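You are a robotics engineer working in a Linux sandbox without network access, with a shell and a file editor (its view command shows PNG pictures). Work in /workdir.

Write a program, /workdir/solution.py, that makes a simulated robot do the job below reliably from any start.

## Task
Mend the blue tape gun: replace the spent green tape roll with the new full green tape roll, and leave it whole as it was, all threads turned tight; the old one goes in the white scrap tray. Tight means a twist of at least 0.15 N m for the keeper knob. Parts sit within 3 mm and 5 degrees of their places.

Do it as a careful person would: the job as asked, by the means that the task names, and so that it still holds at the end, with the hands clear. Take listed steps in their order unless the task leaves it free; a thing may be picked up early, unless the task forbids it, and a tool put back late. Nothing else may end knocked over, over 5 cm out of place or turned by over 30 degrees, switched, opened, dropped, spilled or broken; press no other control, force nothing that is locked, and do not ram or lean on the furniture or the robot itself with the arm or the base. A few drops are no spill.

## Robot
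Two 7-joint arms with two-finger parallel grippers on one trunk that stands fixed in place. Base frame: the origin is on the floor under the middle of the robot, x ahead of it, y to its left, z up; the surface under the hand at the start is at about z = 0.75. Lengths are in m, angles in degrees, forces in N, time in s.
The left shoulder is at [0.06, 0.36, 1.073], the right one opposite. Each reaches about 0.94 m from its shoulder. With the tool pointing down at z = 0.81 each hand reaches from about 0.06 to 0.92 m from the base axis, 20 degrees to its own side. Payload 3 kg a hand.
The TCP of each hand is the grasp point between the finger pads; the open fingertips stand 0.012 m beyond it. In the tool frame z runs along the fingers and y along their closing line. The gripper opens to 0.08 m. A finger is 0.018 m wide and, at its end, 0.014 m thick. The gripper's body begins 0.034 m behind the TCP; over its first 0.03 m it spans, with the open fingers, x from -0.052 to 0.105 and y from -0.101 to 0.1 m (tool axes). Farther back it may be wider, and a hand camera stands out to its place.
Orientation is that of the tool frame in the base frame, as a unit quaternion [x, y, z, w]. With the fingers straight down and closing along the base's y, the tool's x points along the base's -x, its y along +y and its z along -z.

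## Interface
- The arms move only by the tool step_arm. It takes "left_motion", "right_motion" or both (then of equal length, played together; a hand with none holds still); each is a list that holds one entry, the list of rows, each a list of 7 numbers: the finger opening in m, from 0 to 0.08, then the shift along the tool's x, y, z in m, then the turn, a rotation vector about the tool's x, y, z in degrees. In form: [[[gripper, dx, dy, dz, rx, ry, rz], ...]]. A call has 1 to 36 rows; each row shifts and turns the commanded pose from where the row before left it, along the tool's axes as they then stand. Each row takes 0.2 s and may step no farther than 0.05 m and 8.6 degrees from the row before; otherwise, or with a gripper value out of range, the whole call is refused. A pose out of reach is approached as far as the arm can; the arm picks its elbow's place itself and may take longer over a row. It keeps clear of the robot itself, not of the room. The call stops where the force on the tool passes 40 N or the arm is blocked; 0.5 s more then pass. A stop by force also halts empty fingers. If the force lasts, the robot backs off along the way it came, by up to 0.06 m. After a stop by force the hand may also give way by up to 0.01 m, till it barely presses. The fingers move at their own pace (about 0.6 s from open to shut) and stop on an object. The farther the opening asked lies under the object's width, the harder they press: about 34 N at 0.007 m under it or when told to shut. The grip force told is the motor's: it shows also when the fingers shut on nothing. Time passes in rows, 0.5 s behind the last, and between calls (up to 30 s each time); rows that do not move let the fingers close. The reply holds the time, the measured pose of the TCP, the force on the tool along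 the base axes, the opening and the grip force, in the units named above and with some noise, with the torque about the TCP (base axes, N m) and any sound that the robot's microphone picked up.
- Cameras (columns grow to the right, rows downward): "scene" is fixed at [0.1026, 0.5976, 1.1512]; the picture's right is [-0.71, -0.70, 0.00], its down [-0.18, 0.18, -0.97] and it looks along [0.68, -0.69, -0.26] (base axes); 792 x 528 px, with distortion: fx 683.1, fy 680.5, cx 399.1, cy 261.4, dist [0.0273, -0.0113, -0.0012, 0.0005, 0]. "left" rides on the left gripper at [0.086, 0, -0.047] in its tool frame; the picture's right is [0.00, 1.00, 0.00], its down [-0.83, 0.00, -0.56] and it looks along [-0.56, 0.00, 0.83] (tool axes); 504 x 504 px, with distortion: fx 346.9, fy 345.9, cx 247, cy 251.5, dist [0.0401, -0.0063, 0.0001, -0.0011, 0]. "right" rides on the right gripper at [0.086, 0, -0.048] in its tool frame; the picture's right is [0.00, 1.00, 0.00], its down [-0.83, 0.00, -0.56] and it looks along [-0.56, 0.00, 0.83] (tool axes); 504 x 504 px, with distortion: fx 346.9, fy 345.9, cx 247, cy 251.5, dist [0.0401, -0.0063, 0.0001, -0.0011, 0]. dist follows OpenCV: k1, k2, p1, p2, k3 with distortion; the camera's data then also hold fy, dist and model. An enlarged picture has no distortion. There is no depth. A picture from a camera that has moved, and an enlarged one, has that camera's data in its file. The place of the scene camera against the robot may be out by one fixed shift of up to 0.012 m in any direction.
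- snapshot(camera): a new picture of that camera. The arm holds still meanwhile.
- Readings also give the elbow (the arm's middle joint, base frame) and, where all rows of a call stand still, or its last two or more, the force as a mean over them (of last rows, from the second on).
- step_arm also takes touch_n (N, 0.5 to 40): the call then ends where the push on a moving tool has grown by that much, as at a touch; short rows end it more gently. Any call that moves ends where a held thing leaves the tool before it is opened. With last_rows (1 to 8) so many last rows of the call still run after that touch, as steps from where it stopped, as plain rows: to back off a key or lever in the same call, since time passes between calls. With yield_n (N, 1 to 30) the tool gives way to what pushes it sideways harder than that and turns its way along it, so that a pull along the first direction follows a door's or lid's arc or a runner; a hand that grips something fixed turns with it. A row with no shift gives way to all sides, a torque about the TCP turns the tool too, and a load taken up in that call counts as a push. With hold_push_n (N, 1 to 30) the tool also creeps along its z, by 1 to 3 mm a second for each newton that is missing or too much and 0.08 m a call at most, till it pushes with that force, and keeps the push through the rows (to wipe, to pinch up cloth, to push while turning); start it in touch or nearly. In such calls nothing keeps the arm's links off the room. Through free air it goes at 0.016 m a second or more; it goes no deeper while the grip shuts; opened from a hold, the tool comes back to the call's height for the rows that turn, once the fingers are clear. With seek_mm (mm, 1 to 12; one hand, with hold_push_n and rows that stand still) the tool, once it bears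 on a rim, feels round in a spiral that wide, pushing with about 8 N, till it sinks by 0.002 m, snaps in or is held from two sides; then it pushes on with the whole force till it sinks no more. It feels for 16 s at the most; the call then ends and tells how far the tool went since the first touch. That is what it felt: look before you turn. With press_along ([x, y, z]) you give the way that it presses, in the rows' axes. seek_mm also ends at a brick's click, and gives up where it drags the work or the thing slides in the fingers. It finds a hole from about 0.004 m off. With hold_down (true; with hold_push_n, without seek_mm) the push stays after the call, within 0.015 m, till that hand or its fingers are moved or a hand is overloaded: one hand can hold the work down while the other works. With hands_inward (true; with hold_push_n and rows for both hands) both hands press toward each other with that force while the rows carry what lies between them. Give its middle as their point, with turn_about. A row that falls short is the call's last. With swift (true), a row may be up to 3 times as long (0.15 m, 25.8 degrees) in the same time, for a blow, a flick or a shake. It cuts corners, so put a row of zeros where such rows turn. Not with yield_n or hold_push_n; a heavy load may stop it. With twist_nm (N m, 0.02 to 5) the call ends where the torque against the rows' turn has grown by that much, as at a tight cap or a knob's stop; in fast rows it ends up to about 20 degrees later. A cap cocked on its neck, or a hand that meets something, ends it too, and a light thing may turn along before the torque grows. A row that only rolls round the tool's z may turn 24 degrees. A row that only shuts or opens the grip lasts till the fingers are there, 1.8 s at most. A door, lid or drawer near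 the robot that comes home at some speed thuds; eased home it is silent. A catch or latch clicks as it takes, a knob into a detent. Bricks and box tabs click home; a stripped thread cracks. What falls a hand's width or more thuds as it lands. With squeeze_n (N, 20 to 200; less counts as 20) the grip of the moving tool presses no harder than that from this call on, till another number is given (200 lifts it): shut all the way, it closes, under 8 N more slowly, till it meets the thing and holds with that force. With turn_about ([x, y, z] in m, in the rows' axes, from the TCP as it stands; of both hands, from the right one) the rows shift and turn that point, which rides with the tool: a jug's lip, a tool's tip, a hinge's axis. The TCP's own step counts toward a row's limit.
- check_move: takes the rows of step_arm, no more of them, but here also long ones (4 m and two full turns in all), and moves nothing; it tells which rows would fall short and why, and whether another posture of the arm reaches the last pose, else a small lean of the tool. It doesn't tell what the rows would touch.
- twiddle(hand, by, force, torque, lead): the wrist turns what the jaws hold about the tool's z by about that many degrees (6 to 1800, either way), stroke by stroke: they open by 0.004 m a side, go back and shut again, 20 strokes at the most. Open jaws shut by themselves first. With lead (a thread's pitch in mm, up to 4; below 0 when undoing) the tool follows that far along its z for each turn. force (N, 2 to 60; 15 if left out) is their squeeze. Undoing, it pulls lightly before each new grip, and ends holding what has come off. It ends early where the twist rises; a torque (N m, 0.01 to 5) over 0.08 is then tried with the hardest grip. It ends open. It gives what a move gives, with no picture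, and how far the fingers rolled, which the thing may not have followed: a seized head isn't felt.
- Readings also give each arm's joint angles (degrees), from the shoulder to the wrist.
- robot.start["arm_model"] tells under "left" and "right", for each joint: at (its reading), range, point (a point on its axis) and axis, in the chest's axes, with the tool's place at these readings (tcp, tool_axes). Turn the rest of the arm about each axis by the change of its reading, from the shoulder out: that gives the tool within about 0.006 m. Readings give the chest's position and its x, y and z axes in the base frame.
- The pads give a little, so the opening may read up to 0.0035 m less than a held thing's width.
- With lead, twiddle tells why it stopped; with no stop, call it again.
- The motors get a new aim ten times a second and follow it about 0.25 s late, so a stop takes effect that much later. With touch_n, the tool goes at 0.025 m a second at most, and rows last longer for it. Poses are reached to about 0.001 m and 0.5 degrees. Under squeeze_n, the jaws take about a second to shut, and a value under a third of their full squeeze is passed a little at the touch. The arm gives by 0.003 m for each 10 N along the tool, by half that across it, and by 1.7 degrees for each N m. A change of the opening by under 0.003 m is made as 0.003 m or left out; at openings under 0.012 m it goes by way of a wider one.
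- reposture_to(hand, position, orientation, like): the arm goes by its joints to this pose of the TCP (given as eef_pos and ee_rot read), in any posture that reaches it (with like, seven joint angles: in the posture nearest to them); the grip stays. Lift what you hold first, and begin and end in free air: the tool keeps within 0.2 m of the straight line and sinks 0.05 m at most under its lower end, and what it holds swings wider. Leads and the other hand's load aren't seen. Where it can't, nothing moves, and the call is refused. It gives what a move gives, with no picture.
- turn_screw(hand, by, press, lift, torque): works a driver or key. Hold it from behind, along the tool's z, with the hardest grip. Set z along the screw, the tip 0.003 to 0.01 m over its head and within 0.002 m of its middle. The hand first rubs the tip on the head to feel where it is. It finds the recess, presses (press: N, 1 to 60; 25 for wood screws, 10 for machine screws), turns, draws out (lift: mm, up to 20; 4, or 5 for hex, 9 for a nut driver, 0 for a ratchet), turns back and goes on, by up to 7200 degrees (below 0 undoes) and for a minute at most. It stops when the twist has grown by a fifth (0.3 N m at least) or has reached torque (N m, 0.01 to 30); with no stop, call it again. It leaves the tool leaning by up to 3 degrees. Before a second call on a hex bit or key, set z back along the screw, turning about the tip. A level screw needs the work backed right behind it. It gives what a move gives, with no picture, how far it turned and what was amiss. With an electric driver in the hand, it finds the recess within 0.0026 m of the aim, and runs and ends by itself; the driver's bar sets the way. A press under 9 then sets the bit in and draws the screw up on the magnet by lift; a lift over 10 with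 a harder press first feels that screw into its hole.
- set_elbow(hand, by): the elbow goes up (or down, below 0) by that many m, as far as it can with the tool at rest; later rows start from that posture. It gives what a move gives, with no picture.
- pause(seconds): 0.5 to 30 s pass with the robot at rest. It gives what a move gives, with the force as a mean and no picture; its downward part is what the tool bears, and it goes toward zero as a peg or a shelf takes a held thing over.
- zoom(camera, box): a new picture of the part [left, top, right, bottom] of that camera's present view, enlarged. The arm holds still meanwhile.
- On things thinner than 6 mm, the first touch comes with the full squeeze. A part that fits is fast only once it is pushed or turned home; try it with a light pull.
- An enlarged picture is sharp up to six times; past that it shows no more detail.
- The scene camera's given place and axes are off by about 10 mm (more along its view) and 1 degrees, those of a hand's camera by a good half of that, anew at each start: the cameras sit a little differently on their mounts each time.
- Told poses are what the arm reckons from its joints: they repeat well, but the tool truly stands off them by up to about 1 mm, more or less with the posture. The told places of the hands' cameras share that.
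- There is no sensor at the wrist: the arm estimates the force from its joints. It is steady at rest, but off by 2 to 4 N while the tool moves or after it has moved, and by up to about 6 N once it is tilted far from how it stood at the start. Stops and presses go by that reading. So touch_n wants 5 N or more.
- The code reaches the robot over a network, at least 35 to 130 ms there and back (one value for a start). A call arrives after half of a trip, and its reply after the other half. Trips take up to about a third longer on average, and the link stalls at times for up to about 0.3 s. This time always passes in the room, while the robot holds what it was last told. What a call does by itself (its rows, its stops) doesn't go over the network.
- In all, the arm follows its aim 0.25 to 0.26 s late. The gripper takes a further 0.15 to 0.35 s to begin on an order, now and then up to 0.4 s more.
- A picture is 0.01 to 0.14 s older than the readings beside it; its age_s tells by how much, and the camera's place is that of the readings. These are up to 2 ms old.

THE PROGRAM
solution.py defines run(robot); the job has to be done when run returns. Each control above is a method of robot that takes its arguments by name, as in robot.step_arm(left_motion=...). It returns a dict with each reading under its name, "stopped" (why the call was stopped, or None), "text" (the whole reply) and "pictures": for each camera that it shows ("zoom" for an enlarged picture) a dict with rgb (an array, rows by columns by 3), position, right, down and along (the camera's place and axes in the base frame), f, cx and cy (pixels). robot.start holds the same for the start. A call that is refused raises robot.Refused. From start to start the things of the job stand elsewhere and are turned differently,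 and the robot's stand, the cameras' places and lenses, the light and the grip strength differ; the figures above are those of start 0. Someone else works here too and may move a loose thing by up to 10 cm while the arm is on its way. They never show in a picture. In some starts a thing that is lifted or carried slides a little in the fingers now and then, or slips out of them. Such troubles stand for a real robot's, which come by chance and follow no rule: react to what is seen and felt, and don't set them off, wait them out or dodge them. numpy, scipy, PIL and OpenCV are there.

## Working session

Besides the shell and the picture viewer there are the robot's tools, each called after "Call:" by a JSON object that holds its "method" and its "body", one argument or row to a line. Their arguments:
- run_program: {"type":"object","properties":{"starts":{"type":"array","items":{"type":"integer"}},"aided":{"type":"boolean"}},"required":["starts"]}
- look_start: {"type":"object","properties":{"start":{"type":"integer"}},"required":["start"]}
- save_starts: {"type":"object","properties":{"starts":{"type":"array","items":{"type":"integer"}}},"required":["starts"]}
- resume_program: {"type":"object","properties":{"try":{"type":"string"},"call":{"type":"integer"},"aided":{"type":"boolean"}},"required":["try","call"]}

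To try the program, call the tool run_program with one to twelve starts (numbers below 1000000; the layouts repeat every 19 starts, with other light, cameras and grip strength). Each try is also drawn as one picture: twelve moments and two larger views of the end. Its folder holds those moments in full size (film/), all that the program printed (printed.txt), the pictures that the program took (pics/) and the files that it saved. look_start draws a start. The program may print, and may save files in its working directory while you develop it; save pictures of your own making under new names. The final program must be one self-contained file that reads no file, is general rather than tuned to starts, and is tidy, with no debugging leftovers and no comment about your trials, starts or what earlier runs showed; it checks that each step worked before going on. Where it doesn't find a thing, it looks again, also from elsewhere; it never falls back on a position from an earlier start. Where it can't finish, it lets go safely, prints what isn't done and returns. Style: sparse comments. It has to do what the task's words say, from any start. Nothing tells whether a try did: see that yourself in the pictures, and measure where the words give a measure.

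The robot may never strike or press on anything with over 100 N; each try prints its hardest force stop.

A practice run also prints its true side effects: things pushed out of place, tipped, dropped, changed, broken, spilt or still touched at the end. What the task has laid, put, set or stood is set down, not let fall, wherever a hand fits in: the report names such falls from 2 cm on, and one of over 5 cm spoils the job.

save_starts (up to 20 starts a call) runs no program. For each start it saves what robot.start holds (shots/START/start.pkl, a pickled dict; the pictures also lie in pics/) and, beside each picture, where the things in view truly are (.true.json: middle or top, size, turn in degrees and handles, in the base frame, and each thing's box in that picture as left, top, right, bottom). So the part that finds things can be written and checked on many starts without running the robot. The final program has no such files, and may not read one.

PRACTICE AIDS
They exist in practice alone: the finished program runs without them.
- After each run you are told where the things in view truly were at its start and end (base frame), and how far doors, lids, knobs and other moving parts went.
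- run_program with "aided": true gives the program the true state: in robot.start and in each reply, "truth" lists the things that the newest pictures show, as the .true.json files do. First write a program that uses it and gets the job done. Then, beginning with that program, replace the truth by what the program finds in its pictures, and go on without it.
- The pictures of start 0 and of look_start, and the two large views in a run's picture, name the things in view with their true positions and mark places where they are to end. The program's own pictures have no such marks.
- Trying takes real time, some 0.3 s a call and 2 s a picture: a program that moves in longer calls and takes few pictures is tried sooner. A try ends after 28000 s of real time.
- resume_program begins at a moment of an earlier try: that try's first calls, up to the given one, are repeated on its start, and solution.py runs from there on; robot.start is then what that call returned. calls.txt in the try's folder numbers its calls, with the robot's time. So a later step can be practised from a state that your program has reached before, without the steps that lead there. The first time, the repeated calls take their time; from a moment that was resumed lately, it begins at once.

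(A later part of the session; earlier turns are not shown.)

```bash
cd /workdir && ls && cat build.sh && wc -l src/*.py && cat src/head.py src/vision.py
```

```text
__pycache__
build.sh
exp
final.py
pics
runs
shots
solution.py
src
start0
tools
view
#!/bin/sh
cd /workdir
cat src/head.py src/vision.py src/things.py src/motion.py src/job.py > final.py
if [ "$1" = final ]; then cp final.py solution.py; else cat final.py src/dev.py $2 > solution.py; fi
python -m py_compile solution.py && wc -l solution.py
  101 src/aided0.py
   79 src/data1.py
   50 src/dev.py
   34 src/head.py
  444 src/job.py
    3 src/log0.py
  143 src/motion.py
   90 src/motion0.py
  126 src/things.py
  203 src/vision.py
 1273 total
from dataclasses import dataclass

import cv2
import numpy as np
from scipy.optimize import least_squares
from scipy.spatial.transform import Rotation as Rot

TABLE = 0.75
UP = np.array([0.0, 0.0, 1.0])


def at(xy, z):
    return np.array([xy[0], xy[1], z], float)


def heading(deg):
    return np.array([np.cos(np.radians(deg)), np.sin(np.radians(deg))])


def bearing(v):
    return np.degrees(np.arctan2(v[1], v[0]))


def wrap(deg, about=0.0, period=360.0):
    return (deg - about + period / 2) % period - period / 2 + about


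def apart(a, b):
    return float(np.hypot(a[0] - b[0], a[1] - b[1]))


def ramp(x, low, high):
    return np.clip((x - low) / (high - low), 0, 1)


# ---------------------------------------------------------------- pictures

FEATURES = {
    "chroma": lambda r, g, b: np.maximum(np.maximum(r, g), b) - np.minimum(np.minimum(r, g), b),
    "greener": lambda r, g, b: g - r,
    "redder": lambda r, g, b: r - g,
    "warmer": lambda r, g, b: r - b,
    "red": lambda r, g, b: r,
    "green": lambda r, g, b: ramp((g - np.maximum(r, b)) / (g + 10), 0.05, 0.2),
    "blue": lambda r, g, b: ramp((b - np.maximum(r, g)) / (b + 10), 0.08, 0.25),
    "grey": lambda r, g, b: ramp(FEATURES["chroma"](r, g, b) / (np.maximum(np.maximum(r, g), b) + 25), 0.27, 0.15),
    "pale": lambda r, g, b: FEATURES["grey"](r, g, b) * ramp(g / np.median(g), 0.25, 0.5),
}


def colour_gains(rgb):
    """Channel gains that take out the cast, judged by the wood and card of the bench."""
    r, g, b = rgb.reshape(-1, 3).T + 1.0
    warm = (b < 0.65 * g) & (r > g) & (g > 25)
    if warm.mean() < 0.1:
        return np.ones(3)
    return np.clip([1.19 / np.median((r / g)[warm]), 1, 0.56 / np.percentile((b / g)[warm], 85)], 0.85, 1.2)


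class View:
    """One picture of a hand camera; mount corrects the camera's told place and axes."""

    def __init__(self, picture, mount, gains=1.0):
        self.channels = cv2.split(cv2.GaussianBlur((picture["rgb"] * gains).astype(np.float32), (0, 0), 0.9))
        self.told = np.array(picture["position"], float), np.array([picture[k] for k in ("right", "down", "along")]).T
        self.focal = np.array([picture["f"], picture.get("fy", picture["f"])])
        self.middle = np.array([picture["cx"], picture["cy"]])
        self.dist = np.array(picture.get("dist", np.zeros(5)), float)
        self.origin, self.axes = self.pose(mount)
        self.hidden = np.zeros(self.channels[0].shape, np.uint8)
        self.maps = {}

    def hide(self, points, margin):
        outline = cv2.convexHull(self.project(points).astype(np.int32))
        cv2.fillConvexPoly(self.hidden, outline, 1)
        cv2.polylines(self.hidden, [outline], True, 1, 2 * margin)

    def pose(self, mount):
        origin, axes = self.told
        return origin + axes @ mount[:3], axes @ Rot.from_rotvec(mount[3:]).as_matrix()

    def project(self, points):
        d = (points - self.origin) @ self.axes
        depth = np.maximum(d[..., 2], 1e-3)
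        x, y = np.clip(d[..., 0] / depth, -1.5, 1.5), np.clip(d[..., 1] / depth, -1.5, 1.5)
        k1, k2, p1, p2, k3 = self.dist
        rr = x * x + y * y
        gain = 1 + rr * (k1 + rr * (k2 + rr * k3))
        u = x * gain + 2 * p1 * x * y + p2 * (rr + 2 * x * x)
        v = y * gain + 2 * p2 * x * y + p1 * (rr + 2 * y * y)
        return np.stack([u, v], -1) * self.focal + self.middle

    def sample(self, feature, points):
        """The feature at these points of the room, NaN where they are out of sight."""
        if feature not in self.maps:
            self.maps[feature] = np.where(self.hidden, np.nan, FEATURES[feature](*self.channels)).astype(np.float32)
        where = self.project(points).astype(np.float32)
        return cv2.remap(self.maps[feature], where, None, cv2.INTER_LINEAR, borderValue=np.nan)


# ---------------------------------------------------------------- shapes seen from above

CELL = 0.002


def grid(centre, half):
    n = int(half / CELL)
    steps = np.arange(-n, n + 1) * CELL
    return np.meshgrid(centre[0] + steps, centre[1] + steps, indexing="ij")


def band(inner, outer):
    return lambda a, s: (np.hypot(a, s) >= inner) & (np.hypot(a, s) <= outer)


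def box(a0, a1, s0, s1):
    return lambda a, s: (a >= a0) & (a <= a1) & (s >= s0) & (s <= s1)


def frame(inner, outer):
    return lambda a, s: (np.maximum(abs(a), abs(s)) >= inner) & (np.maximum(abs(a), abs(s)) <= outer)


def match(view, patches, near, half, yaws=(0.0,), size=0.07):
    """Best (score, xy, yaw) for patches of (feature, height, outline, weight) laid over the picture."""
    x, y = grid(near, half + size)
    layers = {}
    for feature, z, _, _ in patches:
        if (feature, z) not in layers:
            value = view.sample(feature, np.dstack([x, y, np.full_like(x, z)]))
            layers[feature, z] = np.nan_to_num(value, nan=0.3)
    u, v = grid((0, 0), size)
    far = np.hypot(x - near[0], y - near[1]) > half
    best = (-np.inf, None, None)
    for yaw in yaws:
        cos, sin = heading(yaw)
        kernels = dict.fromkeys(layers, 0)
        for feature, z, outline, weight in patches:
            inside = outline(u * cos + v * sin, v * cos - u * sin)
            kernels[feature, z] = kernels[feature, z] + inside * np.float32(weight / inside.sum())
        score = sum(cv2.filter2D(layers[key], -1, kernels[key]) for key in layers)
        score[far] = -np.inf
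        peak = np.unravel_index(score.argmax(), score.shape)
        if score[peak] > best[0]:
            best = (float(score[peak]), np.array([x[peak], y[peak]]), float(yaw))
    return best


# ---------------------------------------------------------------- round edges

SPOKES = np.array([at(heading(a), 0) for a in range(0, 360, 2)])
STEP = 0.00025


class Rim:
    """Outline of an upright cylinder, where the feature rises outward; it reaches drop below its top."""

    def __init__(self, feature, radius, drop=0.0, top=0.0):
        self.feature, self.radius, self.drop, self.top = feature, radius, drop, top

    def slopes(self, view, centre, tilt, reach):
        out, axis = tilt.apply(SPOKES), tilt.apply(UP)
        facing = np.sum((view.origin - centre) * out, 1) > self.radius
        lift = self.top - self.drop * facing
        offsets = np.arange(-round(reach / STEP), round(reach / STEP) + 1) * STEP
        points = centre + lift[:, None, None] * axis + (self.radius + offsets)[None, :, None] * out[:, None]
        value = cv2.GaussianBlur(view.sample(self.feature, points), (7, 3), 1.5, sigmaY=0.8)
        slope = np.nan_to_num(np.gradient(value, axis=1)).clip(0)
        return slope / max(np.percentile(slope.max(1), 80), 0.8), points, lift


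class Sighting:
    """Edge points of coaxial rims in one view, as rays in the camera's axes."""

    def __init__(self, view, rims, centre, tilt, reach, swell):
        self.view = view
        traces = [rim.slopes(view, centre, tilt, 1.5 * reach + swell + 0.003) for rim in rims]
        slope, points, lift = (np.concatenate(part) for part in zip(*traces))
        radii = np.repeat([rim.radius for rim in rims], len(SPOKES))
        effects = np.c_[np.tile(SPOKES[:, :2], (len(rims), 1)), radii / radii.max()]
        middle, rows = slope.shape[1] // 2, np.arange(len(slope))
        shifts, swells = (np.arange(-round(v / 0.0005), round(v / 0.0005) + 1) * 0.0005 for v in (reach, swell))
        trials = np.stack(np.meshgrid(shifts, shifts, swells), -1).reshape(-1, 3)
        columns = middle + np.round(trials @ effects.T / STEP).astype(np.int16)
        column = columns[np.minimum(slope, 0.6)[rows, columns].sum(1).argmax()]
        window = column[:, None] + np.arange(-5, 6)
        best = slope[rows[:, None], window].argmax(1)
        peak = window[rows, best]
        before, top, after = (slope[rows, peak + k] for k in (-1, 0, 1))
        keep = (top > 0.25) & (best > 0) & (best < 10)
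        nudge = 0.5 * (after - before) / np.maximum(2 * top - before - after, 1e-6)
        edge = points[rows, peak] + nudge[:, None] * (points[:, 1] - points[:, 0])
        self.rays = ((edge - view.origin) @ view.axes)[keep]
        self.lift, self.radius = lift[keep], radii[keep]
        self.spokes = len(slope)

    def errors(self, centre, tilt, mount=None):
        origin, axes = (self.view.origin, self.view.axes) if mount is None else self.view.pose(mount)
        eye, rays = tilt.inv().apply(origin - centre), tilt.inv().apply(self.rays @ axes.T)
        hits = eye[:2] + rays[:, :2] * ((self.lift - eye[2]) / rays[:, 2])[:, None]
        return np.hypot(*hits.T) - self.radius


def solve(residuals, start):
    return least_squares(lambda p: residuals(p) * 1e3, start, x_scale=0.001, loss="soft_l1", f_scale=0.25).x


LEVEL, LOOSE, TILTING = np.eye(5)[:2], np.eye(5)[:3], np.eye(5)


class Circle:
    """Rims fitted in one view. Free holds the ways they may move: shifts along, then tilts about the base axes."""

    def __init__(self, view, rims, centre, free=LOOSE, reach=0.005, tilt=(0.0, 0.0)):
        start, moved = np.r_[centre, np.radians(tilt) * 0.045], np.zeros(len(free))

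        def pose(values):
            state = start + values @ free
            return state[:3], Rot.from_rotvec(at(state[3:], 0) / 0.045)

        for span in (reach, 0.0015, 0.001):
            self.sighting = Sighting(view, rims, *pose(moved), span, 0.7 * span if len(free) > 2 else 0.0)
            if len(self.sighting.rays) < 25:
                break
            moved = solve(lambda p: self.sighting.errors(*pose(p)), moved)
        self.centre, self.tilt = pose(moved)
        self.xy, self.z, self.slant = self.centre[:2], self.centre[2], np.degrees(self.tilt.magnitude())
        self.share = np.sum(abs(self.sighting.errors(self.centre, self.tilt)) < 0.0006) / self.sighting.spokes


def calibrate(sightings, centre):
    """The camera's true seat on the hand, from views of one level circle of known height."""
    def misfit(p):
        return np.concatenate([s.errors(at(p[6:], centre[2]), Rot.identity(), p[:6]) for s in sightings])

    p = solve(lambda p: np.r_[misfit(p), p[:3] * 0.05, p[3:6] * 0.03], np.r_[np.zeros(6), centre[:2]])
    return p[:6], p[6:], float(np.median(abs(misfit(p))))
```

```bash
cd /workdir && cat src/things.py src/motion.py
```

```text
# ---------------------------------------------------------------- the things of the job

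WIDTH = 0.048                   # of a roll
FLANGE_Z = TABLE + 0.013        # the gun lies on its side, hub upward
ROLL_Z = FLANGE_Z + WIDTH
DISC_Z = TABLE + 0.064          # top of the knob's disc when tight
THREAD = 0.0076                 # how far the knob travels on its thread
PITCH = 1.25                    # mm
HANDLE = (0.0445, 0.178)        # where to hold the gun, in its own axes from the hub
PLATE_Z, HANDLE_Z, TRAY_Z = TABLE + 0.068, TABLE + 0.037, TABLE + 0.004


@dataclass(eq=False)
class Part:
    """A round part. Its place is the middle of its top face (of the disc, for the knob)."""
    name: str
    patches: list
    rims: list
    height: float               # of that face over what the part stands on
    arm_out: float              # the grip's distance from the axis
    grip_up: float              # the grip's height over that face
    thick: float                # between the pads
    opening: float
    share: float = 0.35         # of its rims that must show
    yaws: tuple = (0.0,)

    def guess(self, view, near, half, top):
        patches = [(feature, top - drop, outline, weight) for feature, drop, outline, weight in self.patches]
        return match(view, patches, near, half, self.yaws)[:2]

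    def fit(self, view, xy, top, free=LOOSE, tilt=(0, 0)):
        circle = Circle(view, self.rims, at(xy, top), free, 0.007, tilt)
        return circle if circle.share > self.share and abs(circle.z - top) < 0.03 else None

    def find(self, view, near, half, top, free=LOOSE):
        score, xy = self.guess(view, near, half, top)
        return self.fit(view, xy, top, free) if score > 0.3 else None

    def find_askew(self, view, near, half, top):
        """As find, but the part may also lean on something."""
        score, xy = self.guess(view, near, half, top)
        if score < 0.3:
            return None
        level = self.fit(view, xy, top)
        if level is not None and level.share > self.share + 0.15:
            return level
        fits = [self.fit(view, xy, top, TILTING, 9 * heading(way)) for way in range(0, 360, 60)]
        leaning = max(filter(None, fits), key=lambda fit: fit.share, default=None)
        return leaning if leaning and (level is None or leaning.share > level.share + 0.15) else level

    def spot(self, view, near, half):
        """A rough place on the table, from afar."""
        score, xy = self.guess(view, near, half, TABLE + self.height)
        return xy if score > 0.9 or score > 0.45 and self.fit(view, xy, TABLE + self.height) else None


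def near_side(outline):
    return lambda a, s: outline(a, s) & (a > 0.6 * abs(s))


KNOB = Part("keeper knob",
            [("grey", 0, band(0, 0.042), 1), ("grey", 0, band(0.046, 0.056), -1)],
            [Rim("chroma", 0.0437, 0.0015), Rim("red", 0.0045, top=0.0184)],
            height=0.0025, arm_out=0.0, grip_up=0.015, thick=0.0295, opening=0.048, share=0.55)
FULL = Part("full roll",
            [("green", 0, band(0.042, 0.049), 1), ("green", 0, band(0.028, 0.038), -1)],
            [Rim("greener", 0.0402), Rim("redder", 0.0497, WIDTH)],
            height=WIDTH, arm_out=0.044, grip_up=-0.008, thick=0.013, opening=0.054)
SPENT = Part("spent roll",
             [("green", WIDTH / 2, near_side(band(0.038, 0.045)), 1), ("green", 0, band(0.028, 0.038), -1),
              ("green", WIDTH, near_side(band(0.044, 0.052)), -0.5),
              ("green", 0, lambda a, s: near_side(band(0.043, 0.05))(-a, s), -1)],
             [Rim("red", 0.038), Rim("redder", 0.0412, WIDTH)],
             height=WIDTH, arm_out=0.0395, grip_up=-0.006, thick=0.0045, opening=0.02, yaws=tuple(range(0, 360, 30)))
FLANGE = [Rim("warmer", 0.0425, 0.002)]

GUN = [("blue", PLATE_Z, box(0.066, 0.116, -0.032, 0.04), 0.4),
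       ("blue", PLATE_Z, box(0.01, 0.079, 0.075, 0.1), 0.35),
       ("blue", PLATE_Z, box(0.12, 0.13, -0.034, 0.04), -0.2),
       ("blue", PLATE_Z, box(0.06, 0.118, -0.046, -0.036), -0.2),
       ("blue", PLATE_Z, box(0.008, 0.081, 0.104, 0.114), -0.2),
       ("blue", PLATE_Z, box(0.084, 0.094, 0.073, 0.102), -0.15),
       ("grey", HANDLE_Z, box(0.028, 0.061, 0.115, 0.2), 0.25),
       ("grey", HANDLE_Z, lambda a, s: box(0.023, 0.033, 0.12, 0.18)(abs(a - HANDLE[0]), s), -0.25)]
TRAY = [("pale", TABLE + 0.032, frame(0, 0.07), 1), ("pale", TABLE + 0.032, frame(0.076, 0.092), -1)]


def find_gun(view, near, half):
    """The hub's place and the way from the hub to the roller side, or None."""
    _, xy, yaw = match(view, GUN, near, half, range(-180, 180, 10), 0.21)
    score, xy, yaw = match(view, GUN, xy, 0.012, yaw + np.arange(-6.0, 6.1), 0.21)
    return (xy, yaw) if score > 0.5 else None


def find_tray(view, near, half):
    score, xy, yaw = match(view, TRAY, near, half, range(0, 90, 6), 0.14)
    return (xy, yaw) if score > 0.68 else None


def tray_stands(view, xy, yaw):
    """Whether as much of the tray as is in sight is still at that place."""
    u, v = grid((0, 0), 0.095)
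    score = 0
    for feature, z, outline, weight in TRAY:
        value = view.sample(feature, at(xy, z) + u[..., None] * at(heading(yaw), 0) + v[..., None] * at(heading(yaw + 90), 0))
        shown = value[outline(u, v) & np.isfinite(value)]
        score += weight * shown.sum() / (len(shown) + 5)
    return score > 0.55


def find_flange(view, near, share):
    circle = Circle(view, FLANGE, at(near, FLANGE_Z), LEVEL, 0.008)
    return circle if circle.share > share else None


def free_spot(view, wish, room):
    """The place nearest to the wish with that much bare table round it, or None."""
    x, y = grid(wish, 0.25)
    floor = np.dstack([x, y, np.full_like(x, TABLE)])
    clutter = sum(view.sample(feature, floor) for feature in ("grey", "green", "blue"))
    bare = cv2.blur(np.nan_to_num(clutter, nan=1.0), (3, 3)) < 0.4
    clear = cv2.distanceTransform(np.pad(bare, 1).astype(np.uint8), cv2.DIST_L2, 5)[1:-1, 1:-1] * CELL
    cost = np.hypot(x - wish[0], y - wish[1]) + 3 * np.maximum(room - clear, 0)
    best = np.unravel_index(cost.argmin(), cost.shape)
    return np.array([x[best], y[best]]) if clear[best] > 0.7 * room else None

# ---------------------------------------------------------------- arms

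DOWN = Rot.from_quat([0, 1, 0, 0])
SHOULDER = {"left": np.array([0.06, 0.36]), "right": np.array([0.06, -0.36])}
REACH = 0.775                   # from the shoulder, with the tool straight down
CLEAR_Z = TABLE + 0.135         # from here up a hand and its load pass over everything


class Failure(Exception):
    pass


def attitude(yaw, lean):
    return Rot.from_rotvec(at(lean, 0), degrees=True) * Rot.from_euler("z", yaw, degrees=True) * DOWN


class Arm:
    """A hand that points down, turned by yaw, and leans outward only where it must to reach."""

    def __init__(self, robot, side):
        self.robot, self.side = robot, side
        self.mount, self.gains = np.zeros(6), colour_gains(robot.start["pictures"][side]["rgb"])
        self.load, self.offset = None, np.zeros(3)      # the part held, and its place in the tool's axes
        self.note(robot.start)
        self.grip = min(self.gap, 0.08)
        self.sync()

    def note(self, reply):
        self.pos = np.array(reply[self.side + "_eef_pos"], float)
        self.rot = Rot.from_quat(reply[self.side + "_ee_rot"])
        self.gap = reply[self.side + "_finger_gap"]
        self.joints = reply[self.side + "_joint angles"]
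        return reply

    def sync(self):
        """Takes the measured pose as the commanded one; the joints tell how far the wrist is wound."""
        pointing = self.rot.apply(UP)
        axis = np.cross(-UP, pointing)
        sine = max(np.linalg.norm(axis), 1e-9)
        lean = np.degrees(np.arctan2(sine, -pointing[2])) * axis / sine
        level = Rot.from_rotvec(-lean, degrees=True) * self.rot
        wound = self.joints[0] + self.joints[2] - self.joints[6]
        self.aim, self.lean = self.pos.copy(), lean[:2]
        self.yaw = wrap(bearing(-level.apply([1, 0, 0])), wound if self.side == "right" else -wound)

    def play(self, rows, **options):
        for i in range(0, len(rows), 36):
            part = [[float(v) for v in row] for row in rows[i:i + 36]]
            reply = self.note(self.robot.step_arm(**{self.side + "_motion": [part]}, **options))
            cut_short = reply["stopped"] or "out of reach" in reply["text"]
            if cut_short or "hold_push_n" in options:
                self.sync()
            if cut_short:
                return False
        return True

    def move(self, pos=None, yaw=None, lean=None, speed=0.24, **options):
        pos = self.aim if pos is None else np.array(pos, float)
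        yaw = self.yaw if yaw is None else yaw
        lean = self.lean if lean is None else np.array(lean, float)
        count = max(np.linalg.norm(pos - self.aim) / (0.2 * speed),
                    (abs(yaw - self.yaw) + np.linalg.norm(lean - self.lean)) / 8.4)
        steps = np.ones(max(1, int(np.ceil(count))))
        if count > 2 and "touch_n" not in options:
            steps = np.r_[1 / 3, 2 / 3, steps[1:], 2 / 3, 1 / 3]
        p0, r0, rows = self.aim, attitude(self.yaw, self.lean), []
        for s in np.cumsum(steps) / steps.sum():
            p = self.aim + s * (pos - self.aim)
            r = attitude(self.yaw + s * (yaw - self.yaw), self.lean + s * (lean - self.lean))
            rows.append([self.grip, *r0.inv().apply(p - p0), *(r0.inv() * r).as_rotvec(degrees=True)])
            p0, r0 = p, r
        self.aim, self.yaw, self.lean = pos, yaw, lean
        return self.play(rows, **options)

    def jaws(self, grip, **options):
        self.grip = min(grip, 0.08)
        self.play([[self.grip, 0, 0, 0, 0, 0, 0]] * 3, **options)

    def twist(self, by, torque):
        """Rolls the tool slowly clockwise; tells how far it got before the twist rose, None if it didn't."""
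        start = self.yaw
        rows = [[self.grip, 0, 0, 0, 0, 0, 4]] * round(by / 4)
        reply = self.note(self.robot.step_arm(**{self.side + "_motion": [rows]}, twist_nm=torque))
        self.sync()
        return start - self.yaw if "torque grew" in (reply["stopped"] or "") else None

    def twiddle(self, by, force, **options):
        lead = PITCH if by > 0 else -PITCH
        reply = self.note(self.robot.twiddle(hand=self.side, by=round(by), force=force, lead=lead, **options))
        self.grip = min(self.gap, 0.08)
        self.sync()
        return reply["stopped"] or ""

    def distance(self, xy):
        return apart(xy, SHOULDER[self.side])

    def lean_for(self, xy):
        out = (xy[:2] - SHOULDER[self.side]) / self.distance(xy)
        return np.clip((self.distance(xy) - REACH) / 0.0032, 0, 26) * np.array([out[1], -out[0]])

    def rise(self):
        return self.aim[2] > CLEAR_Z - 0.002 or self.move(at(self.aim, CLEAR_Z), speed=0.1 if self.load else 0.2)

    def travel(self, pos, yaw=None, grip=None, lean=None):
        """Goes up, across and down."""
        if apart(pos, self.aim) > 0.012 and not self.rise():
            return False
        self.grip = self.grip if grip is None else grip
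        across = pos if apart(pos, self.aim) <= 0.012 else at(pos, max(pos[2], CLEAR_Z))
        arrived = self.move(across, yaw, self.lean_for(pos) if lean is None else lean, 0.16 if self.load else 0.24)
        return arrived and (across[2] == pos[2] or self.move(pos))

    def lower(self, z, touch=6):
        """Goes down to z or to a touch; true if nothing was in the way."""
        return self.move(at(self.aim, z), speed=0.04, touch_n=touch) or self.pos[2] < z + 0.0015

    def holds(self, part):
        return abs(self.gap - part.thick) < 0.003

    def look(self, bare=False):
        """A picture with the fingers and the load masked out, unless bare."""
        view = View(self.robot.snapshot(camera=self.side)["pictures"][self.side], self.mount, self.gains)
        if bare:
            return view
        margin = 5 if self.mount.any() else 20
        for side in (-1, 1):
            finger = [(x, side * (self.gap / 2 + y), z) for x in (-0.011, 0.011)
                      for y, z in ((-0.001, 0.013), (0.016, 0.013), (-0.001, -0.036), (0.035, -0.036))]
            view.hide(self.pos + self.rot.apply(finger), margin)
        if self.load:
            ring = self.pos + self.rot.apply(self.offset) + 0.053 * SPOKES
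            view.hide(np.r_[ring, ring - self.load.height * UP], margin)
        return view

    def inspect(self):
        """Measures how the load sits in the fingers; None if it isn't seen there."""
        view, closing = self.look(bare=True), self.rot.apply([0, 1, 0])[:2]
        free = np.r_[LOOSE, [[0, 0, 0, *closing]]]
        guess = self.pos + self.rot.apply(self.offset)
        fits = [Circle(view, self.load.rims, guess, free, 0.007, tilt * closing) for tilt in (0, -7, 7)]
        best = max(fits, key=lambda fit: fit.share)
        return best if best.share > 0.12 else None
```

```bash
cd /workdir && cat src/job.py
```

```text
# ---------------------------------------------------------------- the job

TIGHT = 0.27                    # N m
SQUEEZE = 28                    # N; the pads slip on the knob before its thread is harmed
REST = {"left": at((0.48, 0.38), TABLE + 0.3), "right": at((0.42, -0.46), TABLE + 0.3)}
LOOKOUTS = [(0.54, -0.14), (0.54, 0.28), (0.5, -0.4), (0.32, -0.15), (0.32, 0.2), (0.7, -0.2), (0.7, 0.3), (0.5, 0.55)]
# Views for calibration: shift along the tool's y, height over the knob, turn against the gun.
SURVEY = [(0, 0.155, 0), (0.075, 0.13, 0), (-0.075, 0.13, 0), (0, 0.05, 0), (0, 0.085, 80), (0, 0.05, 160), (0, 0.155, 160)]


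class Job:
    def __init__(self, robot):
        self.left, self.right = Arm(robot, "left"), Arm(robot, "right")
        self.hub, self.forward = None, None
        self.seen = {}          # where parts were last seen or put
        self.knob_spot, self.roll_spot = None, None
        self.steadied = False

    # ---- getting about and finding things

    def use(self, arm):
        """Gets the other hand out of the way, unless it is steadying the gun."""
        if arm is self.left:
            self.release_gun()
        other = self.right if arm is self.left else self.left
        if not self.steadied and np.linalg.norm(other.aim - REST[other.side]) > 0.01:
            other.travel(REST[other.side], yaw=0.0)
        return arm

    def search(self, name, finder, near=None):
        """Looks down where the thing should be, then from the lookouts all over the table."""
        if near is not None:
            arm = self.use(self.left if self.right.distance(near) > 0.85 or near[1] > 0.2 else self.right)
            arm.travel(at(near - (0.07, 0), TABLE + 0.25), yaw=0.0)
            found = finder(arm.look(), near, 0.16)
            if found is not None:
                return found
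        self.release_gun()
        spots = np.array(LOOKOUTS) + (0.12, 0)
        for spot in spots if near is None else sorted(spots, key=lambda xy: apart(xy, near)):
            arm = self.use(self.left if spot[1] > 0 else self.right)
            arm.travel(at(spot - (0.12, 0), TABLE + 0.33), yaw=0.0)
            found = finder(arm.look(), spot, 0.3)
            if found is not None:
                return found
        raise Failure(f"the {name} is nowhere to be seen")

    def locate(self, part):
        self.seen[part] = self.search(part.name, part.spot, self.seen[part])

    def locate_gun(self):
        near = None if self.hub is None else self.on_gun(0.03, 0.03)
        self.hub, self.forward = self.search("blue tape gun", find_gun, near)

    def on_gun(self, ahead, along):
        return self.hub + ahead * heading(self.forward) + along * heading(self.forward + 90)

    def find_room(self, wish):
        arm = self.use(self.right)
        for shift in ((-0.03, 0), (-0.08, -0.08), (-0.08, 0.08)):
            arm.travel(at(wish + shift, TABLE + 0.3), yaw=0.0)
            spot = free_spot(arm.look(), wish, 0.08)
            if spot is not None:
                return spot
        raise Failure("there is no free place on the table")

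    def sight_hub(self, finder):
        """Fits what is on the hub from right above it, and takes that as the hub's place."""
        for _ in range(4):
            self.use(self.right).travel(at(self.hub, CLEAR_Z - 0.01), self.forward + 90, KNOB.opening)
            circle = finder(self.right.look())
            if circle is None:
                before = self.hub
                self.release_gun()
                self.locate_gun()
                if apart(before, self.hub) < 0.006:
                    return None
                continue
            moved, self.hub = apart(circle.xy, self.hub), circle.xy
            if moved < 0.006:
                return circle
        return None

    def sight(self, part, top, free=LOOSE):
        return self.sight_hub(lambda view: part.find(view, self.hub, 0.02, top, free))

    def survey(self):
        """Finds the gun, and learns the right camera's true seat from views of the knob."""
        for _ in range(4):
            self.locate_gun()
            sightings = []
            for shift, up, turn in SURVEY:
                yaw = self.forward + turn
                self.use(self.right).travel(at(self.hub + shift * heading(yaw + 90), DISC_Z + up), yaw, 0.08)
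                knob = KNOB.find(self.right.look(), self.hub, 0.03, DISC_Z)
                if knob is not None:
                    sightings.append(knob.sighting)
                    self.hub = knob.xy
            if len(sightings) >= len(SURVEY) - 2:
                mount, hub, misfit = calibrate(sightings, at(self.hub, DISC_Z))
                if misfit < 0.0004:
                    self.right.mount, self.hub = mount, hub
                    return
        raise Failure("the keeper knob can't be made out on the gun")

    # ---- steadying the gun

    def steady_gun(self):
        """The left fingers close loosely round the handle, so that the gun can't turn with the knob."""
        arm = self.left
        for _ in range(3):
            if self.steadied:
                return
            self.locate_gun()
            self.right.travel(at(self.on_gun(-0.05, -0.05), TABLE + 0.2))
            # The wrist leans away from the hub to leave room for the right hand.
            spot, away = self.on_gun(*HANDLE), heading(self.forward + 180)
            lean = arm.lean_for(spot) + max(0, 11 - arm.lean_for(spot) @ away) * away
            arm.travel(at(spot, HANDLE_Z + 0.06), self.forward - 90, 0.08, lean)
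            if arm.lower(HANDLE_Z + 0.002, touch=8):
                arm.jaws(0.0, squeeze_n=20)
                self.steadied = 0.034 < arm.gap < 0.05
            arm.jaws(arm.gap + 0.003 if self.steadied else 0.08, squeeze_n=200)
            if not self.steadied:
                arm.rise()
        if not self.steadied:
            raise Failure("the gun's handle can't be held")

    def release_gun(self):
        if self.steadied:
            self.steadied = False
            self.left.jaws(0.08)
            self.left.travel(REST["left"], yaw=0.0)

    # ---- picking up and putting down

    def pick(self, arm, part, xy, top=None, yaw=None):
        """Closes in on the part by sight, grips it (a roll by its wall) and lifts it."""
        top = TABLE + part.height if top is None else top
        side, low = 1 if arm is self.left else -1, False
        self.use(arm)
        for _ in range(8):
            if not low:
                turn = bearing(xy - SHOULDER[arm.side]) - 90 * side if yaw is None else yaw
            outward = -side * part.arm_out * heading(turn + 90)
            arm.travel(at(xy + outward, top + part.grip_up + (0.04 if low else 0.11)), turn, part.opening)
            found = part.find_askew(arm.look(), xy, 0.02 if low else 0.12, top)
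            if found is None:
                if not low:
                    return False
                low = False
                continue
            moved, xy = apart(found.xy, xy), found.xy
            self.seen[part] = xy
            if arm.mount.any() and abs(found.z - top) > 0.004:
                top = max(found.z, TABLE + part.height)
            if low and moved < 0.003:
                break
            low = not low or moved < 0.01
        else:
            return False
        if arm.move(at(xy + outward, arm.aim[2])) and arm.lower(top + part.grip_up):
            arm.jaws(0.0)
            if arm.holds(part):
                arm.load, arm.offset = part, np.array([0, side * part.arm_out, part.grip_up])
                arm.rise()
                return self.still_holds(arm)
            arm.jaws(part.opening)
        arm.rise()
        return False

    def still_holds(self, arm):
        if arm.load and not arm.holds(arm.load):
            self.let_go(arm)
        return arm.load is not None

    def let_go(self, arm):
        self.seen[arm.load] = (arm.pos + arm.rot.apply(arm.offset))[:2]
        arm.jaws(arm.load.thick + 0.016)
        arm.load = None
        arm.rise()

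    def carry(self, arm, xy, yaw=None):
        """Brings the load's axis over xy; false if the load was lost on the way."""
        yaw = arm.yaw if yaw is None else yaw
        for _ in range(3):
            if not self.still_holds(arm):
                return False
            if arm.travel(at(xy - attitude(yaw, (0, 0)).apply(arm.offset)[:2], CLEAR_Z), yaw):
                return self.still_holds(arm)
        raise Failure(f"the way with the {arm.load.name} is blocked")

    def set_down(self, arm, floor=TABLE):
        """Lowers the load and lets go once it stands; false if it is lost or finds no floor at that height."""
        standing = floor + arm.load.height + arm.offset[2]
        arm.move(at(arm.aim, standing + 0.03), speed=0.12)
        for touch in (5, 8, 8):
            if not self.still_holds(arm):
                return False
            arm.lower(standing - 0.012, touch)
            if arm.pos[2] < standing + 0.004:
                break
        if not standing - 0.009 < arm.pos[2] < standing + 0.018:
            arm.rise()
            return False
        self.let_go(arm)
        return True

    def put_aside(self, arm, spot, yaw=None):
        """True once the load is set down there or near by; false if it was lost."""
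        for shift in ((0, 0), (-0.06, 0), (-0.06, 0.08)):
            if not self.carry(arm, spot + shift, yaw):
                return False
            if self.set_down(arm):
                return True
        raise Failure("there is no room to put a part down")

    def sits_square(self, arm, limit=3):
        """Measures the load in the fingers anew; true if it is still upright."""
        held = arm.inspect()
        if held is not None:
            arm.offset = arm.rot.inv().apply(held.centre - arm.pos)
        return held is not None and held.slant < limit

    # ---- the knob

    def grip_knob(self):
        """Puts the open fingers round the knob where it sits on the stud, and tells its height."""
        for _ in range(3):
            knob = self.sight(KNOB, DISC_Z + THREAD / 2)
            if knob is None:
                return None
            self.steady_gun()
            if apart(self.right.aim, knob.xy) < 0.007:
                self.right.move(at(knob.xy, knob.z + KNOB.grip_up + 0.025))
                if self.right.lower(knob.z + KNOB.grip_up):
                    return knob.z
                self.release_gun()
        return None

    def unscrew(self):
        arm, stalls, last = self.right, 0, -np.inf
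        while stalls < 4:
            height = self.grip_knob()
            if height is None:
                break
            stalls, last = stalls + int(height < last + 0.0004), max(height, last)
            if "come off" in arm.twiddle(-1800, min(20 + 20 * stalls, 60)):
                arm.jaws(0.0)
                arm.load, arm.offset = KNOB, np.array([0, 0, KNOB.grip_up])
                arm.rise()
                return
        raise Failure("the keeper knob doesn't come off")

    def pick_knob(self):
        """Takes the loose knob from the table, or from the top of the gun if it has fallen there."""
        arm, yaw = self.right, self.forward + 90
        for _ in range(4):
            if self.pick(arm, KNOB, self.seen[KNOB], yaw=yaw) or self.pick(arm, KNOB, self.hub, DISC_Z + THREAD, yaw):
                return
            self.locate(KNOB)
        raise Failure("the keeper knob can't be picked up")

    def remove_knob(self):
        self.knob_spot = self.find_room(self.on_gun(-0.21, -0.04))
        self.steady_gun()
        self.unscrew()
        for _ in range(4):
            if self.put_aside(self.right, self.knob_spot, self.forward + 90):
                return
            self.pick_knob()
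        raise Failure("the keeper knob keeps slipping")

    def set_on_stud(self):
        """Lowers the held knob on to the stud as far as the thread; false if it doesn't get there."""
        arm = self.right
        if not (self.carry(arm, self.on_gun(-0.1, -0.02), self.forward + 90) and self.sits_square(arm)
                and self.carry(arm, self.hub)):
            return False
        started = DISC_Z + THREAD + arm.offset[2]
        arm.move(at(arm.aim, started + 0.016), speed=0.12)
        arm.lower(started - 0.005)
        if started + 0.0025 < arm.pos[2] < started + 0.012:
            arm.play([[arm.grip, 0, 0, 0, 0, 0, 0]] * 5, hold_push_n=8, seek_mm=5)
        if abs(arm.pos[2] - started) < 0.0025 and arm.holds(KNOB):
            return True
        arm.rise()
        return False

    def snug(self):
        """Short strokes till the twist rises, and rises again at once in the next stroke."""
        arm, rose, tight = self.right, False, False
        for _ in range(12):
            arm.move(yaw=self.forward + 120)
            arm.jaws(0.0, squeeze_n=SQUEEZE)
            if not arm.holds(KNOB):
                break
            turned = arm.twist(60, TIGHT)
            tight, rose = rose and turned is not None and turned < 30, turned is not None
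            if tight:
                arm.move(yaw=arm.yaw - 6)
                break
            arm.jaws(0.042)
        arm.jaws(KNOB.opening, squeeze_n=200)
        return tight

    def tighten(self):
        """Screws the knob down; true if the twist rose with the knob at its old height."""
        arm, stalls, last = self.right, 0, np.inf
        if apart(arm.offset, (0, 0)) > 0.0015:
            self.let_go(arm)
        while stalls < 3:
            height = DISC_Z + THREAD if arm.load else self.grip_knob()
            if height is None:
                break
            stalls, last = stalls + int(height > last - 0.0003), min(height, last)
            arm.load, to_go = None, 360e3 * (height - DISC_Z) / PITCH
            if to_go > 400:
                arm.twiddle(min(to_go - 280, 1800), 20, torque=TIGHT)
            elif self.snug():
                knob = self.sight(KNOB, DISC_Z)
                return knob is not None and knob.z < DISC_Z + 0.0015
        return False

    def refit_knob(self):
        arm = self.right
        for _ in range(5):
            self.steady_gun()
            if self.sight(FULL, ROLL_Z) is None:
                raise Failure("the full roll isn't on the hub")
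            self.pick_knob()
            if self.set_on_stud():
                if self.tighten():
                    return
                if self.sight(KNOB, DISC_Z + THREAD / 2) is not None:
                    self.unscrew()
            if not self.put_aside(arm, self.knob_spot):
                self.pick_knob()
                self.put_aside(arm, self.knob_spot)
        raise Failure("the keeper knob doesn't go on")

    # ---- the rolls

    def scrap_spent_roll(self):
        arm, yaw = self.right, self.forward + 90
        self.roll_spot = self.find_room(self.on_gun(-0.21, 0.11))
        tray, turn = self.search("scrap tray", find_tray, self.on_gun(-0.04, -0.22))
        self.seen[SPENT] = self.hub
        for _ in range(6):
            if self.sight(SPENT, ROLL_Z) is not None:
                self.pick(arm, SPENT, self.hub, ROLL_Z, yaw)
            else:
                self.locate(SPENT)
                self.pick(arm, SPENT, self.seen[SPENT], yaw=yaw)
            if self.carry(arm, tray + 0.03 * heading(yaw)) and tray_stands(arm.look(), tray, turn):
                self.sits_square(arm)
                if self.carry(arm, tray + 0.008 * heading(yaw - 90)):
                    self.set_down(arm, TRAY_Z)
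            self.put_aside(arm, self.roll_spot)
            tray, turn = self.search("scrap tray", find_tray, tray)
            roll = SPENT.find(arm.look(), tray, 0.05, TRAY_Z + WIDTH)
            if roll is not None and apart(roll.xy, tray) < 0.04:
                return
        raise Failure("the spent roll doesn't get into the tray")

    def seat_roll(self):
        """Presses the roll on the hub home with shut fingers, if need be; true once it sits flat on the flange."""
        arm = self.right
        for _ in range(4):
            roll = self.sight(FULL, ROLL_Z, TILTING)
            if roll is None:
                return False
            if roll.z < ROLL_Z + 0.0015 and roll.slant < 2:
                return True
            high = bearing(-roll.tilt.apply(UP)[:2]) if roll.slant > 1 else self.forward + 180
            arm.travel(at(roll.xy + 0.045 * heading(high), roll.z + 0.035), wrap(high, self.forward + 90, 180), 0.0)
            arm.lower(ROLL_Z + 0.008, touch=20)
            arm.rise()
        return False

    def slide_on_hub(self):
        """Lowers the held roll over the hub and lets go; false if it doesn't get down."""
        arm = self.right
        if not (self.carry(arm, self.hub, self.forward + 90) and self.sits_square(arm) and self.carry(arm, self.hub)):
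            return False
        flange = find_flange(arm.look(), self.hub, 0.22)
        if flange is None or apart(flange.xy, self.hub) > 0.004:
            return False
        seated = ROLL_Z + arm.offset[2]
        arm.move(at(arm.aim, seated + WIDTH + 0.004), speed=0.06)
        arm.lower(seated - 0.004, touch=15)
        if seated - 0.0035 < arm.pos[2] < seated + 0.015:
            self.let_go(arm)
            return True
        arm.rise()
        return False

    def mount_full_roll(self):
        arm = self.right
        self.release_gun()
        self.seen[FULL] = self.on_gun(0.08, 0.38)
        self.locate(FULL)
        for _ in range(10):
            if arm.distance(self.seen[FULL]) > REACH:
                if not (self.pick(self.left, FULL, self.seen[FULL]) and self.put_aside(self.left, self.roll_spot)):
                    self.locate(FULL)
                continue
            if self.sight_hub(lambda view: find_flange(view, self.hub, 0.4)) is None:
                raise Failure("the hub isn't free")
            if self.pick(arm, FULL, self.seen[FULL]):
                self.slide_on_hub()
                if not self.put_aside(arm, self.roll_spot) and self.seat_roll():
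                    return
            self.locate(FULL)
        raise Failure("the full roll doesn't get on to the hub")

    def withdraw(self):
        for arm in (self.right, self.left):
            if arm.load:
                try:
                    self.put_aside(arm, self.knob_spot if arm.load is KNOB else self.roll_spot)
                except Failure:
                    arm.lower(TABLE + 0.01)
                    self.let_go(arm)
        self.right.travel(REST["right"], yaw=0.0)
        self.release_gun()
        self.left.travel(REST["left"], yaw=0.0)


def run(robot):
    job = Job(robot)
    steps = [("find the blue tape gun", job.survey),
             ("take the keeper knob off", job.remove_knob),
             ("put the spent roll in the scrap tray", job.scrap_spent_roll),
             ("put the full roll on the hub", job.mount_full_roll),
             ("screw the keeper knob on tight", job.refit_knob)]
    try:
        while steps:
            steps[0][1]()
            steps.pop(0)
    except (Failure, robot.Refused) as trouble:
        print(f"Stopped: {trouble}. Not done: {'; '.join(name for name, _ in steps)}.")
    job.withdraw()
```

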